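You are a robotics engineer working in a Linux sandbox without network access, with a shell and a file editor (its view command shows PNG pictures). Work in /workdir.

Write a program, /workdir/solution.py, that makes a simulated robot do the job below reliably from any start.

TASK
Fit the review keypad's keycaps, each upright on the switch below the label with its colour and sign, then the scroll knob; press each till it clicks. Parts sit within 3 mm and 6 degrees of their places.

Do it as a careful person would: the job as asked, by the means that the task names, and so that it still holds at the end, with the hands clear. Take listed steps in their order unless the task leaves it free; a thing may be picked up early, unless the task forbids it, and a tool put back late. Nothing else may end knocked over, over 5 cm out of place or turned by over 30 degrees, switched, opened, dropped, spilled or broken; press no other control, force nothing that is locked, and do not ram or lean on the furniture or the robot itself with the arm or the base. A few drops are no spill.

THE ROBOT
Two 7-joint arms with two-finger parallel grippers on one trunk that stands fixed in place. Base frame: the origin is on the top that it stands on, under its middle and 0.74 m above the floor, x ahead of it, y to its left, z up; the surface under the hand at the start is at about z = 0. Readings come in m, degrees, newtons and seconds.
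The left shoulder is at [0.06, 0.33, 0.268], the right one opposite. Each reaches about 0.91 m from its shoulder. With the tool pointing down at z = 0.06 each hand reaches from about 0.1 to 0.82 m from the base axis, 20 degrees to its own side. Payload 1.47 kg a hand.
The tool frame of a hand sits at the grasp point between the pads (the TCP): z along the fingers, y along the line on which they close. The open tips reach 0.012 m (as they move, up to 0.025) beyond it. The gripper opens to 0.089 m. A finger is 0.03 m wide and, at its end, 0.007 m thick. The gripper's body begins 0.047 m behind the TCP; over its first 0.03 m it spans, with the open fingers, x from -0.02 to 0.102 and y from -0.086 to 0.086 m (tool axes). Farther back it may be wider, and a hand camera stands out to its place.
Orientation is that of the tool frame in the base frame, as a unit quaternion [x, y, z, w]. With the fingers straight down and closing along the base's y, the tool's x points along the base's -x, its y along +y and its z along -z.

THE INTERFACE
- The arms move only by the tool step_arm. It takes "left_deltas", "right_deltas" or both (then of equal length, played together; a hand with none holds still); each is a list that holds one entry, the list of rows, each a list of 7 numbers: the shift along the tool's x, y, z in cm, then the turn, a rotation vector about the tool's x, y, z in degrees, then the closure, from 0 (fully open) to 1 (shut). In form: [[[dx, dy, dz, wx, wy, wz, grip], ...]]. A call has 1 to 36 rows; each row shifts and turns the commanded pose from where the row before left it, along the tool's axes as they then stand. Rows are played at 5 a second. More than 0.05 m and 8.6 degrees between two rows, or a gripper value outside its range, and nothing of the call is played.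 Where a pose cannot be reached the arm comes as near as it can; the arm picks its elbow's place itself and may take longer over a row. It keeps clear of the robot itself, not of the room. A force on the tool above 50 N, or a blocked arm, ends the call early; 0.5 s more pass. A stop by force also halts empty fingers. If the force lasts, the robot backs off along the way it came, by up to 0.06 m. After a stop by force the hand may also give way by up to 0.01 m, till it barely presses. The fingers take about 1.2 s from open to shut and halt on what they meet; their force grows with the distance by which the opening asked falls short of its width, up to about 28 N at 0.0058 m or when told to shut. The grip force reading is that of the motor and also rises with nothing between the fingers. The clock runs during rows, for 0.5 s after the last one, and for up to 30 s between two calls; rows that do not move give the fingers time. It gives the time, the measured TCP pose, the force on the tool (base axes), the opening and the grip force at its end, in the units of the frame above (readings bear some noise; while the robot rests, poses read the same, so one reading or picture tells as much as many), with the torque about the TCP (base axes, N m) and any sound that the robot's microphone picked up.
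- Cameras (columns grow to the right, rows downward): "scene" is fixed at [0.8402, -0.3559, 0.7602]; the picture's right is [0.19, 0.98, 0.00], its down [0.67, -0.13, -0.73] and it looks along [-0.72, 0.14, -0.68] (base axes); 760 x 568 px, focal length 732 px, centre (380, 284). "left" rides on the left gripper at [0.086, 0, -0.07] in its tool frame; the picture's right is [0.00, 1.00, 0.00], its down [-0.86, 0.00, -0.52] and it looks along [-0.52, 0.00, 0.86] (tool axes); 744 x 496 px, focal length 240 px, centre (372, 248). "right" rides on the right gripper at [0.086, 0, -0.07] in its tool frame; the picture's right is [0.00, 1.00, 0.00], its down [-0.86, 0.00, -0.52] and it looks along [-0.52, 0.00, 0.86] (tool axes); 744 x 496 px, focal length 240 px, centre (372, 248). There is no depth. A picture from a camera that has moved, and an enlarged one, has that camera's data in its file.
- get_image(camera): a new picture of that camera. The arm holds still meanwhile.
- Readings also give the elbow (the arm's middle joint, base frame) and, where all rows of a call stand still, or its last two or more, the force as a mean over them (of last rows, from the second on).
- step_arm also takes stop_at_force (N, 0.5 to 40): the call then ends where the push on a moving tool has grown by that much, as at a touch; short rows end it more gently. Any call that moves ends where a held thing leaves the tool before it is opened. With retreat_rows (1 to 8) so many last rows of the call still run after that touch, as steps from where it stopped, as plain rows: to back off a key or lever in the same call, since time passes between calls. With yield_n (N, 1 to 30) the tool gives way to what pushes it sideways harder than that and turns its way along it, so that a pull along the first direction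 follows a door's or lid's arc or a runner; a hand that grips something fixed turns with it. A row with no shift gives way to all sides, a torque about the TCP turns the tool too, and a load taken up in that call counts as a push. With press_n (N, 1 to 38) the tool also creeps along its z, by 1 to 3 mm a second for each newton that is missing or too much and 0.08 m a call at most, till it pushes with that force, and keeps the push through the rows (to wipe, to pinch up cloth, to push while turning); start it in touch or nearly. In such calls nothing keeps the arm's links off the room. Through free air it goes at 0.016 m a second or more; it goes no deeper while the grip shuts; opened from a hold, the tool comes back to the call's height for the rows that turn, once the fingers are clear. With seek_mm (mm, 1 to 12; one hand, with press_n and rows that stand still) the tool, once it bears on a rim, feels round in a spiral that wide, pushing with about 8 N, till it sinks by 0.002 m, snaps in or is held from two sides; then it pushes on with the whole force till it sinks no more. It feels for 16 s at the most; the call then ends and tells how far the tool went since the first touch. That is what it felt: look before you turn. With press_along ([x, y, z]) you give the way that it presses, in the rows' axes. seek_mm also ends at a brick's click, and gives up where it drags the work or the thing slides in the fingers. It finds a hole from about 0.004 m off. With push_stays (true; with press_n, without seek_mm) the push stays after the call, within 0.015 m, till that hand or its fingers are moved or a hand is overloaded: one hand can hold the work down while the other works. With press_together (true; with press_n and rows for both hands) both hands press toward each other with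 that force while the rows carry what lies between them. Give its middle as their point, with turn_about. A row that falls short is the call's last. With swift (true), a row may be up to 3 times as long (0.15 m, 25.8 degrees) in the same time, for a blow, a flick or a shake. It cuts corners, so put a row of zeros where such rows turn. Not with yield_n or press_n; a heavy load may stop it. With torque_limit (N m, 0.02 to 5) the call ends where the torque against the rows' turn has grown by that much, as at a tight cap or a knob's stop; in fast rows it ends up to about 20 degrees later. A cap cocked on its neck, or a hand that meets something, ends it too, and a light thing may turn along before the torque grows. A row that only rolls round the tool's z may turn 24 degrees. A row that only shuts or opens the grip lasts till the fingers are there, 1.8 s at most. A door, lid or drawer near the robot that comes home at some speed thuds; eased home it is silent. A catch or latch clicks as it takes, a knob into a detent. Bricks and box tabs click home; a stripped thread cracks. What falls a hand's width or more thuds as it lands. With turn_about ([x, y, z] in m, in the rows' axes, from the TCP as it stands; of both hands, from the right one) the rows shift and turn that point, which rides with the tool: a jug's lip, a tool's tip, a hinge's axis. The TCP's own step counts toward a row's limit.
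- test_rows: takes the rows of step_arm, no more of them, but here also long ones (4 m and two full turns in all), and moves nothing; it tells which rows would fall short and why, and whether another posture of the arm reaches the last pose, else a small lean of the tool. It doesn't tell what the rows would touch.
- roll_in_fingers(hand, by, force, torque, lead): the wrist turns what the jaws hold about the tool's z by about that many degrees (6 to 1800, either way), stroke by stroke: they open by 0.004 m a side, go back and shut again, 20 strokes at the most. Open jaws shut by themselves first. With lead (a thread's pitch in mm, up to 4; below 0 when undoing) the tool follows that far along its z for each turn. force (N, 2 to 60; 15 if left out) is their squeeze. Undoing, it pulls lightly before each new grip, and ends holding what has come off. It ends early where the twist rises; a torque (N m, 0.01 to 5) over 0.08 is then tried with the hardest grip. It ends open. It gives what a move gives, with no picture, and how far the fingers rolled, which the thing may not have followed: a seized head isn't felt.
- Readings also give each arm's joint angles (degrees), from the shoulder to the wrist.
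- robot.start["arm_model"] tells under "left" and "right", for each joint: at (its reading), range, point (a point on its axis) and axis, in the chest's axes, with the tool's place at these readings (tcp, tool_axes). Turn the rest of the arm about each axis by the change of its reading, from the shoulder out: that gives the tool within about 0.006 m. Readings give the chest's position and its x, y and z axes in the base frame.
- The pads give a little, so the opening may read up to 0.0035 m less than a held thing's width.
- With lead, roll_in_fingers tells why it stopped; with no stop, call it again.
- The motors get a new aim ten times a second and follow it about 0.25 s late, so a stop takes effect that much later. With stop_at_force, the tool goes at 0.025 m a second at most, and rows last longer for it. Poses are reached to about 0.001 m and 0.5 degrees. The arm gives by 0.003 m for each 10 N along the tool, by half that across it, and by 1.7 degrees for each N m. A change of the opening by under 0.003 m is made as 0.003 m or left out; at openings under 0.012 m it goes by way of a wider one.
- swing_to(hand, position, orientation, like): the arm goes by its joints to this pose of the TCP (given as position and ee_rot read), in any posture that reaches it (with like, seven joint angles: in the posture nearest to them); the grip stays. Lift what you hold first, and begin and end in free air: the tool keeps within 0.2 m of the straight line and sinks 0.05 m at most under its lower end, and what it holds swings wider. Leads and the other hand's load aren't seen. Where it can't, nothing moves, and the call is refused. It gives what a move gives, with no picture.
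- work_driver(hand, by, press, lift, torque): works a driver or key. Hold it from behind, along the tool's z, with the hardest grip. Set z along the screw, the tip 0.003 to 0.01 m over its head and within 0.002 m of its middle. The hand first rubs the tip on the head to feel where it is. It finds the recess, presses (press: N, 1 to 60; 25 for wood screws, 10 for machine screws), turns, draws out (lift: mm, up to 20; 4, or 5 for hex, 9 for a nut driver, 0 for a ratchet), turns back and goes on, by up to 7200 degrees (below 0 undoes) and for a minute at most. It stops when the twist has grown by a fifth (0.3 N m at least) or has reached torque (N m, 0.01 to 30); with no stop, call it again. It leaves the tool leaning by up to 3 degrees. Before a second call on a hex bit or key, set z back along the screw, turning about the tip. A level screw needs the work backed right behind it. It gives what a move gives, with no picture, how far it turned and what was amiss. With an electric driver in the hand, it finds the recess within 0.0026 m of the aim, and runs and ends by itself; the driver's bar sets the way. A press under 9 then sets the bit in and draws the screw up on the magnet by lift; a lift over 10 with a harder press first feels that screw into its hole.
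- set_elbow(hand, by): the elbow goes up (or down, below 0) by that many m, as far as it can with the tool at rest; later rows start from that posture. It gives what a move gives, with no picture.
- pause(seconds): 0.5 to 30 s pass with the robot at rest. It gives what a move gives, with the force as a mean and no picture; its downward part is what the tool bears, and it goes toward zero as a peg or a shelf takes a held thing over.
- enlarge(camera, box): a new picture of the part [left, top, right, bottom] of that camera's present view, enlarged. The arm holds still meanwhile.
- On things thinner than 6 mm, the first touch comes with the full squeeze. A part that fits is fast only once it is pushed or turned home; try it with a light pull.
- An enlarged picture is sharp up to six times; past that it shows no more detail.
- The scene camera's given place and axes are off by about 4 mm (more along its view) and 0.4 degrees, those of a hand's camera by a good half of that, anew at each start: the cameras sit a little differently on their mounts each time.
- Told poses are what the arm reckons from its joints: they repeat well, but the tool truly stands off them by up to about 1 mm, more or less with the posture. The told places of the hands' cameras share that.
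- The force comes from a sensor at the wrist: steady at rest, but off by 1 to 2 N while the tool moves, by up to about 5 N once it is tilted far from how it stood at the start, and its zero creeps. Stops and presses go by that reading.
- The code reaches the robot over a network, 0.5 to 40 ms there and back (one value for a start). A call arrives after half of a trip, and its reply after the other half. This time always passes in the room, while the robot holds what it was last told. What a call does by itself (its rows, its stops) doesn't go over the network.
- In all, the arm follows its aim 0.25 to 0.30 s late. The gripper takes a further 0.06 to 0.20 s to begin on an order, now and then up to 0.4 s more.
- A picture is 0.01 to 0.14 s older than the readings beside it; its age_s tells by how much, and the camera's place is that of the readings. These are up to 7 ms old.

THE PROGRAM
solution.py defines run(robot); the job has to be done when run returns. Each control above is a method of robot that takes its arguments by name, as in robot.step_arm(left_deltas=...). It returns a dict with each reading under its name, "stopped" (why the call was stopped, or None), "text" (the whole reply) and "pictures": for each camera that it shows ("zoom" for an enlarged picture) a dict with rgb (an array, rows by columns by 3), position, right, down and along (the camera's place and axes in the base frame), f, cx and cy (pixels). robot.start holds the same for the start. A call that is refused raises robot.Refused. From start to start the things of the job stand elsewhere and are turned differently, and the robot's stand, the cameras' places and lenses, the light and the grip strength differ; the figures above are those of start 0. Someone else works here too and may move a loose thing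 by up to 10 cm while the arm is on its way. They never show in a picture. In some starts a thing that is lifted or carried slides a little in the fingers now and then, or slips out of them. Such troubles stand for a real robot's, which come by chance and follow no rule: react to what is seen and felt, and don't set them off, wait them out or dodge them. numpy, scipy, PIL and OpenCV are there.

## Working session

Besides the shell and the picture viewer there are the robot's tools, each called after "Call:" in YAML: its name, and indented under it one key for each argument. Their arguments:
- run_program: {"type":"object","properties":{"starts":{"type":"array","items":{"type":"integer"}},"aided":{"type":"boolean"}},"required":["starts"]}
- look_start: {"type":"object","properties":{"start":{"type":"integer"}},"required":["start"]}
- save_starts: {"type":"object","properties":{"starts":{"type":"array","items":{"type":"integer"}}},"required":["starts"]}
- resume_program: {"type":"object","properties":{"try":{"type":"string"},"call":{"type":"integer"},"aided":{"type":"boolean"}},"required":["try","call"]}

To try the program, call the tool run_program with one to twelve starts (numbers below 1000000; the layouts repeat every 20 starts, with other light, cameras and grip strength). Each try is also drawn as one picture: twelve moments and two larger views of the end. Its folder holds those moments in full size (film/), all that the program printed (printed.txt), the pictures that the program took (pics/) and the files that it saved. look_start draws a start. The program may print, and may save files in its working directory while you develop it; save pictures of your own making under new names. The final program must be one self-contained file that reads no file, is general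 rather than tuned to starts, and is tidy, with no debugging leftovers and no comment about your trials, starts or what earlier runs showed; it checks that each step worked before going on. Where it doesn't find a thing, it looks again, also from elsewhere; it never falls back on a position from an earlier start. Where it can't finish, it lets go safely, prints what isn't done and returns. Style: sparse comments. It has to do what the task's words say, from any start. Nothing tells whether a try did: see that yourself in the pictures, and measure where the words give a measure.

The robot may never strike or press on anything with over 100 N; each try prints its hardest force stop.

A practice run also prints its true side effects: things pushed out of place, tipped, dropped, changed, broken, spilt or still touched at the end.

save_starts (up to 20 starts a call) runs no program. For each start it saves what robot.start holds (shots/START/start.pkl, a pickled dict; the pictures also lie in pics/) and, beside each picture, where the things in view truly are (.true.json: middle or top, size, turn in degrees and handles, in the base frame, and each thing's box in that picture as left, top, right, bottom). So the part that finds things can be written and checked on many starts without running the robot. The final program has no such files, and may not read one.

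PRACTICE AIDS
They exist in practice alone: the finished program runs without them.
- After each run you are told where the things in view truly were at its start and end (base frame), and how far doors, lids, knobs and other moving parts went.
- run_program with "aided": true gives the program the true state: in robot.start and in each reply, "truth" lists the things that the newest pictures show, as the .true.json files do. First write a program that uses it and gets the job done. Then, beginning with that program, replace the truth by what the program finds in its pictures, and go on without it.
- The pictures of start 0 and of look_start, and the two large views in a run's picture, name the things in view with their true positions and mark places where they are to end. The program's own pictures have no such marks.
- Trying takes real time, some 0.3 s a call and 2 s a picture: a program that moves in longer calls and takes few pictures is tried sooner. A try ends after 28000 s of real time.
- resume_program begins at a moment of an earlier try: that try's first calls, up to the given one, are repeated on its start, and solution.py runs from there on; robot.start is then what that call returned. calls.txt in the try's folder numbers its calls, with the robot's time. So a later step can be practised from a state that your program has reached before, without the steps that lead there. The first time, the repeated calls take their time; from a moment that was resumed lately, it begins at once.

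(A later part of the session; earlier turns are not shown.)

```bash
cd /workdir && cat solution.py | sed -n 1,520p
```

```text
"""Fits the keycaps and then the scroll knob onto the review keypad, with the right arm.

Poses are 4x4 matrices in the base frame. A part's frame lies in the middle of its top,
the keypad's in the middle of its plate; x is the signs' right, y their up.
"""
from dataclasses import dataclass
from itertools import islice, product

import cv2
import numpy as np
from scipy.optimize import least_squares
from scipy.spatial.transform import Rotation

MM = 0.001

# The keypad, its keycaps and its knob.
PAD_SIZE = np.array([190, 136, 20]) * MM
SWITCHES = ([(-72 + 28 * i, 38, 22) for i in range(5)]          # x, y, keycap width (mm)
            + [(-63 + 47 * i, -4, 40) for i in range(3)]
            + [(-72 + 28 * i, -46, 22) for i in (0, 1, 3, 4)])
SHAFT = (75, 34)
LABEL_RISE, LABEL_HEIGHT = 20.5 * MM, 15 * MM
LABELS_MIDDLE = (-16 * MM, 16 * MM)
CAP_DEPTH, CAP_HEIGHT, CAP_BEVEL = 22 * MM, 16 * MM, 2 * MM
SYMBOL_SCALE, WORD_SCALE = 1.211, 0.918                         # a keycap's sign against its label's
PRINT_RISE = 0.24 * MM
KNOB_WIDTH, KNOB_HEIGHT, KNOB_SIDE = 24 * MM, 18 * MM, 17 * MM
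LOOK_SCALE = 0.996                                              # parts look a little smaller than they are
STEM_TOP, SHAFT_TOP, SEAT = 9 * MM, 14 * MM, 4 * MM             # above the plate
STEM_ENTERED = 3.2 * MM                                         # a part less high over its seat is on its stem

# The hand.
FULL_OPENING, FINGER_WIDTH, FINGER_THICKNESS, TIP = 89 * MM, 30 * MM, 12.5 * MM, 24 * MM
HAND_CORNERS = np.array([[x, y, TIP + 10 * MM] for x in (-0.02, 0.02) for y in (-0.027, 0.027)]
                        + [[x, y, -0.047] for x in (-0.02, 0.102) for y in (-0.07, 0.07)])
GRIP_RISE = 12.5 * MM                                           # of the TCP over a held part's top
CARRY_HEIGHT = 0.085
UNFOLDED = [25, -15, 0, 130, 0, 65]                             # a roomy posture, less the last joint
UP = np.array([0.0, 0.0, 1.0])


class Trouble(Exception):
    """A step did not work out."""


# ---------------------------------------------------------------- poses

def frame(axes, origin):
    pose = np.eye(4)
    pose[:3, :3], pose[:3, 3] = axes, origin
    return pose


def shift(x=0.0, y=0.0, z=0.0):
    return frame(np.eye(3), (x, y, z))


def turn(axis, degrees):
    return frame(Rotation.from_euler(axis, degrees, degrees=True).as_matrix(), 0)


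def twist(six):
    """The pose for a shift and a rotation vector."""
    return frame(Rotation.from_rotvec(six[3:6]).as_matrix(), six[:3])


def difference(start, end):
    """Shift and rotation vector from start to end, in start's axes."""
    step = inverse(start) @ end
    return np.r_[step[:3, 3], Rotation.from_matrix(step[:3, :3]).as_rotvec()]


def inverse(pose):
    return frame(pose[:3, :3].T, -pose[:3, :3].T @ pose[:3, 3])


def carry(pose, points):
    return np.asarray(points) @ pose[:3, :3].T + pose[:3, 3]


def yaw_of(pose):
    return np.degrees(np.arctan2(pose[1, 0], pose[0, 0]))


def tilt_of(pose):
    return np.degrees(np.arccos(np.clip(pose[2, 2], -1, 1)))


def levelled(pose):
    return shift(*pose[:3, 3]) @ turn("z", yaw_of(pose))


def at_height(pose, z):
    return shift(z=z - pose[2, 3]) @ pose


def pointing_down(x, y, z, yaw):
    return shift(x, y, z) @ turn("z", yaw) @ turn("x", 180)


def apart(a, b):
    return np.linalg.norm(a[:2, 3] - b[:2, 3])


def wrap(degrees):
    return (degrees + 180) % 360 - 180




# ---------------------------------------------------------------- the arm

class Chain:
    """Kinematics of the right arm; postures are rows of seven angles in degrees."""

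    def __init__(self, start):
        model = start["arm_model"]["right"]
        chest = frame(np.transpose(start["chest axes"]), start["chest position"])
        self.at, self.limits = np.array(model["at"]), np.array(model["range"])
        self.points = carry(chest, model["point"])
        self.axes = np.array(model["axis"]) @ chest[:3, :3].T
        self.axes /= np.linalg.norm(self.axes, axis=1, keepdims=True)
        self.tool = chest @ frame(Rotation.from_matrix(np.transpose(model["tool_axes"])).as_matrix(), model["tcp"])
        self.shoulder = self.points[1]
        self.seeds = np.random.default_rng(0).uniform([-110, -60, -110, 100, -170, -70, -170],
                                                      [110, 60, 110, 170, 170, 70, 170], (240, 7))

    def forward(self, postures):
        """Tool poses, joint points and joint axes."""
        link = np.tile(np.eye(4), (len(postures), 1, 1))
        points, axes = [], []
        for point, axis, angles in zip(self.points, self.axes, (postures - self.at).T):
            points.append(link[:, :3, :3] @ point + link[:, :3, 3])
            axes.append(link[:, :3, :3] @ axis)
            joint = np.tile(np.eye(4), (len(postures), 1, 1))
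            joint[:, :3, :3] = Rotation.from_rotvec(np.outer(angles, axis), degrees=True).as_matrix()
            joint[:, :3, 3] = point - joint[:, :3, :3] @ point
            link = link @ joint
        return link @ self.tool, np.stack(points, 1), np.stack(axes, 1)

    def solve(self, target, seeds=None):
        """The posture that each seed leads to, and whether it reaches the tool pose."""
        postures = np.array(self.seeds if seeds is None else seeds, float)
        for _ in range(25):
            tools, points, axes = self.forward(postures)
            spin = Rotation.from_matrix(target[:3, :3] @ tools[:, :3, :3].transpose(0, 2, 1)).as_rotvec()
            error = np.c_[target[:3, 3] - tools[:, :3, 3], 0.3 * spin]
            jacobian = np.concatenate([np.cross(axes, tools[:, None, :3, 3] - points), 0.3 * axes], 2)
            normal = jacobian.transpose(0, 2, 1) @ jacobian + 1e-4 * np.eye(6)
            step = np.degrees(jacobian @ np.linalg.solve(normal, error[..., None]))[..., 0]
            step /= np.maximum(1, abs(step).max(1, keepdims=True) / 25)
            postures = np.clip(postures + step, self.limits[:, 0] + 2, self.limits[:, 1] - 2)
        return postures, np.linalg.norm(error, axis=1) < MM

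    def options(self, target, height):
        """Postures at that height from which the tool can sink to the target, with their strain."""
        low, reached = self.solve(target)
        if reached.any():
            low = low[reached]
            high, reached = self.solve(at_height(target, max(height, target[2, 3])), low)
        if not reached.any():
            return np.zeros((0, 7)), np.zeros(0)
        return high[reached], np.maximum(self.strain(low), self.strain(high))[reached]

    def strain(self, postures):
        """Grows near joint ends, with a low elbow and with the wrist close to the shoulder or the trunk."""
        points = self.forward(postures)[1]
        margin = np.minimum(postures - self.limits[:, 0], self.limits[:, 1] - postures)
        fold = np.linalg.norm(points[:, 4] - self.shoulder, axis=1)
        room = np.linalg.norm(points[:, 4, :2], axis=1)
        elbow_drop = self.shoulder[2] + 0.27 - points[:, 3, 2]
        return (4 * np.exp(-margin / 8).sum(1) + np.exp((0.235 - fold) / 0.015) + np.exp((0.11 - room) / 0.02)
                + (np.maximum(elbow_drop, 0) / 0.06) ** 2 + (postures[:, [0, 2]] ** 4).sum(1) / 110 ** 4)

    @staticmethod
    def wrist_kind(postures):
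        """0 with the wrist bent the usual way, else 1 or -1 by the side to which it is turned over."""
        return np.sign(postures[:, 4]) * (postures[:, 5] < 0)

    @staticmethod
    def effort(starts, ends):
        """Joint travel from each start (rows) to each end (columns)."""
        return abs(starts[:, None] - ends[None]) @ (np.array([1, 2, 1, 1, 2, 1, 0.3]) / 150)

    def sag(self, start, end):
        """On the joints' straight way: the hand's lowest point, and how far the tool strays."""
        tools = self.forward(np.linspace(start, end, 25))[0]
        lowest = min(carry(tool, HAND_CORNERS)[:, 2].min() for tool in tools)
        path = tools[:, :2, 3]
        line = np.linspace(path[0], path[-1], 25)
        return lowest, np.linalg.norm(path[:, None] - line[None], axis=2).min(1).max()




# ---------------------------------------------------------------- pictures

@dataclass
class View:
    rgb: np.ndarray
    f: float
    centre: np.ndarray
    pose: np.ndarray        # of the camera: x right, y down, z along

    def project(self, points):
        local = carry(inverse(self.pose), points)
        return self.centre + self.f * local[..., :2] / np.maximum(local[..., 2:], MM)

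    def shows(self, points, boxes):
        """Which points lie in the picture and not behind one of the boxes."""
        pixels = self.project(points)
        inside = ((pixels > 3) & (pixels < np.array(self.rgb.shape[1::-1]) - 3)).all(1)
        return inside & ~hidden(points, self.pose[:3, 3], boxes)

    def grain(self, point):
        """The size of a pixel at that point."""
        return max(carry(inverse(self.pose), point)[2], MM) / self.f

    def colour(self, plane, size):
        """The main colour of a patch of a plane."""
        x, y = grid(size, MM)
        columns, rows = self.project(carry(plane, np.dstack([x, y, 0 * x]))).astype(int).reshape(-1, 2).T
        return np.median(self.rgb[rows.clip(0, len(self.rgb) - 1), columns.clip(0, len(self.rgb[0]) - 1)], axis=0)

    def flat(self, plane, size, pitch):
        """The picture as it lies on a plane, seen from straight above."""
        x, y = grid(size, pitch)
        where = (self.project(carry(plane, np.dstack([x, y, 0 * x]))) - 0.5).astype(np.float32)
        blur = max(0.4 * pitch / self.grain(plane[:3, 3]), 0.3)
        source = cv2.GaussianBlur(self.rgb.astype(np.float32), (0, 0), blur)
        return cv2.remap(source, where, None, cv2.INTER_CUBIC, borderMode=cv2.BORDER_CONSTANT)


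def linear(rgb):
    return np.float32(255 * (np.maximum(rgb, 0) / 255) ** 2.2)


def detail(image):
    return image - cv2.GaussianBlur(image, (0, 0), 5)


def grid(size, pitch):
    """The x and y of each pixel of a flat picture."""
    x, y = (pitch * (np.arange(n) - (n - 1) / 2) for n in np.round(np.divide(size, pitch)).astype(int))
    return np.meshgrid(x, -y)


@dataclass
class Edges:
    """Points on a thing's outlines, which run anticlockwise."""
    points: np.ndarray
    tangents: np.ndarray
    contrast: np.ndarray    # the colour inside less that outside; zero where unknown

    def __add__(self, other):
        return Edges(*map(np.vstack, zip(vars(self).values(), vars(other).values())))

    def __getitem__(self, which):
        return Edges(self.points[which], self.tangents[which], self.contrast[which])


def line(start, end, count, contrast=(0, 0, 0)):
    along = np.subtract(end, start)
    points = start + np.outer(np.linspace(0.12, 0.88, count), along)
    return Edges(points, np.tile(along / np.linalg.norm(along), (count, 1)), np.tile(contrast, (count, 1)))


def rectangle(x, y, z, width, depth, count, contrast=(0, 0, 0)):
    corners = [np.array([x + i * width / 2, y + j * depth / 2, z]) for i, j in ((1, -1), (1, 1), (-1, 1), (-1, -1))]
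    sides = [line(a, b, count, contrast) for a, b in zip(corners, corners[1:] + corners[:1])]
    return sum(sides[1:], sides[0])


def circle(z, radius, count):
    angles = np.linspace(0, 2 * np.pi, count, endpoint=False)
    cos, sin, none = np.cos(angles), np.sin(angles), 0 * angles
    return Edges(np.c_[radius * cos, radius * sin, none + z], np.c_[-sin, cos, none], np.zeros((count, 3)))


def hidden(points, eye, boxes):
    """Which points lie behind one of the boxes (pose of the middle, size)."""
    result = np.zeros(len(points), bool)
    for pose, size in boxes:
        start = carry(inverse(pose), eye)
        ray = carry(inverse(pose), points) - start + 1e-12
        near, far = (-np.divide(size, 2) - start) / ray, (np.divide(size, 2) - start) / ray
        enters, leaves = np.minimum(near, far).max(1), np.maximum(near, far).min(1)
        result |= (enters < leaves) & (enters < 1) & (leaves > 0)
    return result


def trace(view, light, pose, edges, reach):
    """Finds each edge point in the picture: its pixel and outward normal, the bright side, whether it shows."""
    points = carry(pose, edges.points)
    pixels = view.project(points)
    along = view.project(points + MM * edges.tangents @ pose[:3, :3].T) - pixels
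    normals = np.c_[-along[:, 1], along[:, 0]] / np.linalg.norm(along, axis=1, keepdims=True)
    steps, stride = np.linspace(-1, 1, 41, retstep=True)
    span = max(reach / view.grain(pose[:3, 3]), 2.5)
    where = (pixels[:, None] + span * steps[:, None] * normals[:, None] - 0.5).astype(np.float32)
    gap = np.float32(max(1, span * stride) * normals[:, None])
    inner, outer = (cv2.remap(light, where + side * gap, None, cv2.INTER_LINEAR, borderValue=[np.nan] * 3)
                    for side in (-1, 1))
    change = np.nan_to_num(inner - outer)
    known = np.linalg.norm(edges.contrast, axis=1, keepdims=True)
    response = np.where(known > 0, np.einsum("nkc,nc->nk", change, edges.contrast / (known + 1e-9)),
                        np.linalg.norm(change, axis=2))
    best = (response * (1 - 0.5 * steps ** 2)).argmax(1)
    near = abs(steps - steps[best, None]) * span < 2.5
    peak = np.where(near, response, 0).max(1)
    weights = near * np.maximum(response - 0.6 * peak[:, None], 0)
    offsets = span * (weights @ steps) / (weights.sum(1) + 1e-9)
    shows = np.isfinite(inner + outer).all((1, 2)) & (peak > 4) & (best > 0) & (best < len(steps) - 1)
    bright = np.sign(np.einsum("nk,nkc->n", weights, change))
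    return pixels + offsets[:, None] * normals, normals, bright, shows


def fit(view, guess, edges, leeway, reaches, start=None):
    """Lays the edges onto the picture, within the leeway (m and rad) about the guess.

    Gives the pose and which of the edge points agree with it."""
    if len(edges.points) < 8:
        return guess, np.zeros(1, bool)
    light = cv2.GaussianBlur(linear(view.rgb), (0, 0), 0.8)
    # Besides the pose, the state holds by how many pixels bright areas look too large, in print and on bodies.
    leeway = np.r_[leeway, 0.6, 0.3]
    state = np.r_[np.zeros(6) if start is None else difference(guess, start), 0, 0] / leeway
    glare = np.where(edges.contrast.any(1), 6, 7)

    def misses(state):
        off = pixels - view.project(carry(guess @ twist(state * leeway), edges.points))
        return (off * normals).sum(1) - (state * leeway)[glare] * bright

    def residuals(state):
        off = misses(state)[shows] / tolerance
        return np.r_[np.sign(off) * np.sqrt(np.log1p(off ** 2)), state]

    for reach in reaches:
        pixels, normals, bright, shows = trace(view, light, guess @ twist(state * leeway), edges, reach)
        tolerance = max(0.15 * reach / view.grain(guess[:3, 3]), 0.5)
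        state = least_squares(residuals, state, max_nfev=25).x
    return guess @ twist(state * leeway), shows & (abs(misses(state)) < 2.5 * tolerance)


def matches(image, template, pitch, angles, least):
    """Where a template lies in a flat picture: (score, pose in its plane), best first."""
    side = int(np.hypot(*image.shape[:2]))
    middle = (np.array(image.shape[::-1]) - 1) / 2
    grain = np.random.default_rng(0).normal(0, 2, (side, side)).astype(np.float32)
    found = []
    for angle in angles:
        warp = cv2.getRotationMatrix2D(tuple(middle), -float(angle), 1)
        warp[:, 2] += (side - 1) / 2 - middle
        turned = cv2.warpAffine(np.float32(image), warp, (side, side)) + grain
        scores = cv2.matchTemplate(turned, np.float32(template), cv2.TM_CCOEFF_NORMED)
        peaks = (scores > least) & (scores == cv2.dilate(scores, np.ones((9, 9))))
        for row, column in np.argwhere(peaks):
            y, x = pitch * (np.array([row, column]) - (np.array(scores.shape) - 1) / 2)
            found.append((scores[row, column], turn("z", angle) @ shift(x, -y)))
    return sorted(found, key=lambda match: -match[0])


def distinct(found, distance, count):
    """The best few of the (score, pose) pairs that lie apart from each other."""
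    kept = []
    for match in found:
        if all(apart(match[1], other[1]) > distance for other in kept):
            kept.append(match)
        if len(kept) == count:
            break
    return kept


def rings(image, pitch, radius):
    """Where a flat picture shows a circle of that radius: (score, pose in its plane), best first."""
    grey = cv2.GaussianBlur(image.mean(2), (0, 0), 0.8)
    slope = cv2.Sobel(grey, -1, 1, 0, scale=1 / 8) - 1j * cv2.Sobel(grey, -1, 0, 1, scale=1 / 8)
    lie = slope ** 2 / (abs(slope) ** 2 + 2 ** 2)
    x, y = grid([(2 * round(radius / pitch) + 7) * pitch] * 2, pitch)
    ring = np.exp(-((np.hypot(x, y) - radius) / (0.7 * pitch)) ** 2)
    kernel = ring / ring.sum() * np.exp(2j * np.arctan2(y, x))
    scores = sum(cv2.filter2D(np.float32(part(lie)), -1, np.float32(part(kernel))) for part in (np.real, np.imag))
    x, y = grid(np.multiply(grey.shape[::-1], pitch), pitch)
    peaks = (scores > 0.45) & (scores == cv2.dilate(scores, np.ones((9, 9))))
    return sorted(zip(scores[peaks], map(shift, x[peaks], y[peaks])), key=lambda match: -match[0])


# ---------------------------------------------------------------- the parts

class Sign:
    """A label's colour and sign, scaled to the keycap that belongs to it."""
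    PITCH = 0.1 * MM

    def __init__(self, view, label, width):
        self.size = np.array([width, CAP_DEPTH]) - 2 * CAP_BEVEL
        scale = WORD_SCALE if width > CAP_DEPTH + MM else SYMBOL_SCALE
        x, y = grid(self.size, self.PITCH)
        picture = view.flat(label, self.size / scale, self.PITCH / scale)
        inset = np.minimum(width / 2 - abs(x) / scale, LABEL_HEIGHT / 2 - abs(y) / scale)
        self.ground = np.median(picture[(inset > 0.6 * MM) & (inset < 1.2 * MM)], axis=0)
        picture[inset < 0.7 * MM] = self.ground
        unlike = np.linalg.norm(picture - self.ground, axis=2)
        self.ink = np.median(picture[unlike > 0.75 * unlike.max()], axis=0)
        self.towards_ink = (self.ink - self.ground) / np.linalg.norm(self.ink - self.ground)
        contrast = linear(self.ink) - linear(self.ground)
        self.cover = cv2.GaussianBlur((linear(picture) - linear(self.ground)) @ contrast / (contrast @ contrast),
                                      (0, 0), 1)
        outlines = cv2.findContours(np.uint8(self.cover > 0.5), cv2.RETR_LIST, cv2.CHAIN_APPROX_NONE)[0]
        columns, rows = np.vstack(outlines)[::6, 0].T
        down, right = (slope[rows, columns] for slope in np.gradient(self.cover))
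        steepness = np.hypot(down, right)[:, None]
        outward = np.c_[-right, down, 0 * down] / steepness
        points = np.c_[x[rows, columns], y[rows, columns], PRINT_RISE + 0 * down]
        points += outward * self.PITCH * (self.cover[rows, columns, None] - 0.5) / steepness
        self.edges = Edges(points, np.cross(UP, outward), np.tile(contrast, (len(points), 1)))

    def template(self, pitch):
        x, y = grid(self.size - 0.5 * MM, pitch)
        where = np.dstack([x, -y]) / self.PITCH + (np.array(self.cover.shape[::-1]) - 1) / 2
        return cv2.remap(cv2.GaussianBlur(self.cover, (0, 0), 0.5 * pitch / self.PITCH), np.float32(where), None,
                         cv2.INTER_LINEAR)

    def has_colour(self, view, pose):
        pitch = 0.5 * MM
        seen = np.median(view.flat(pose, self.size - 0.5 * MM, pitch)[self.template(pitch) < 0.1], axis=0)
        wanted, tint = ((colour - colour.mean()) / (colour.max() + 1) for colour in (self.ground, seen))
        if np.linalg.norm(wanted) < 0.2:
            return np.linalg.norm(tint) < 0.22
        return np.linalg.norm(tint) > 0.14 and wanted @ tint > 0.85 * np.linalg.norm(wanted) * np.linalg.norm(tint)


class Part:
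    def __init__(self, name, size, x, y, peg_top):
        self.name, self.size = name, np.array(size)
        self.seat = shift(x, y, SEAT + size[2])     # on the keypad
        self.travel = peg_top - SEAT
        self.pose, self.edges = None, None
        self.snag = None                            # the tool pose that the fingers last failed to get to
        self.on, self.home, self.tries = False, False, 0

    def outlook(self, angle):
        """How far out from the labels' middle its seat lies, on the camera's side of a hand turned by that angle."""
        return turn("z", angle)[:2, 0] @ (self.seat[:2, 3] - LABELS_MIDDLE)

    def box(self, pose, margin=0.0):
        return pose @ shift(z=-self.size[2] / 2), self.size + 2 * margin

    def corners(self, pose, margin):
        middle, size = self.box(pose, margin)
        return carry(middle, (np.array(list(np.ndindex(2, 2, 2))) - 0.5) * size)

    def facing(self, view, pose, boxes):
        """Its edges that the camera can see."""
        edges = Edges(LOOK_SCALE * self.edges.points, self.edges.tangents, self.edges.contrast)
        depth = -edges.points[:, 2:]
        normals = np.where(depth < 0.1 * MM, UP, np.cross(edges.tangents, UP) + UP * (depth < 3 * MM))
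        towards = carry(inverse(pose), view.pose[:3, 3]) - edges.points
        return edges[((normals * towards).sum(1) > 5 * MM) & view.shows(carry(pose, edges.points), boxes)]

    def refine(self, view, guess, leeway, boxes=(), start=None):
        """Its pose from its edges, and the share of them that agree."""
        pose = guess if start is None else start
        least = 3 * view.grain(pose[:3, 3])
        for reaches in ((1.5 * MM, 0.8 * MM), (0.5 * MM, 0.3 * MM)):
            pose, agree = fit(view, guess, self.facing(view, pose, boxes), leeway, np.maximum(reaches, least), pose)
        return pose, agree.mean()


class Keycap(Part):
    def __init__(self, name, x, y, width):
        super().__init__(name, (width, CAP_DEPTH, CAP_HEIGHT), x, y, STEM_TOP)
        self.label = shift(x, y + LABEL_RISE)
        self.sign = None

    def label_edges(self, view, keypad):
        """They go by hue where there is one, as the plate may shine brighter than the label."""
        size = (self.size[0], LABEL_HEIGHT)
        colour = linear(view.colour(keypad @ self.label, size) if self.sign is None else self.sign.ground)
        return rectangle(*self.label[:3, 3], *size, 8, colour - 0.9 * colour.mean())

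    def read_label(self, view, keypad):
        edges = self.label_edges(view, keypad)
        keypad, agree = fit(view, keypad, edges, [MM, MM] + [1e-5] * 4, (1.5 * MM, 0.6 * MM))
        if agree.mean() < 0.75:
            return
        self.sign = Sign(view, keypad @ self.label, self.size[0])
        self.edges = (self.sign.edges + rectangle(0, 0, 0, *self.sign.size, 12)
                      + rectangle(0, 0, -CAP_BEVEL, *self.size[:2], 12)
                      + rectangle(0, 0, -CAP_HEIGHT, *self.size[:2], 24))

    def search(self, view, plane, picture, pitch, angles, least):
        """Poses at which a flat picture shows its sign and colour: (score, pose), best first."""
        found = matches(picture @ self.sign.towards_ink, self.sign.template(pitch), pitch, angles, least)
        return [(score, plane @ pose) for score, pose in found]

    def has_colour(self, view, pose):
        return self.sign.has_colour(view, pose)


class Knob(Part):
    def __init__(self):
        super().__init__("scroll knob", (KNOB_WIDTH, KNOB_WIDTH, KNOB_HEIGHT), *np.multiply(SHAFT, MM), SHAFT_TOP)
        self.edges = circle(0, KNOB_WIDTH / 2, 72) + circle(-KNOB_SIDE, KNOB_WIDTH / 2, 72)

    def search(self, view, plane, picture, pitch, angles, least):
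        return [(score, plane @ pose) for score, pose in rings(picture, pitch, KNOB_WIDTH / 2) if score > least - 0.2]

    def has_colour(self, view, pose):
        colour = view.flat(pose, (14 * MM, 14 * MM), MM).mean((0, 1))
        return np.ptp(colour) < 0.25 * colour.max() and colour.max() > 60


def locate(part, view, guesses, around, angles, leeway, boxes=()):
    """A part near one of the guesses: its score, the share of its edges that agree, and its pose."""
    found = []
    for guess in guesses:
        pitch = max(0.25 * MM, 0.8 * view.grain(guess[:3, 3]))
        picture = view.flat(guess, part.size[:2].max() + 2 * np.array([around, around]), pitch)
        found += part.search(view, guess, picture, pitch, angles, 0.65)
    # A lone star looks alike in five turns: the keycap's edges decide.
```

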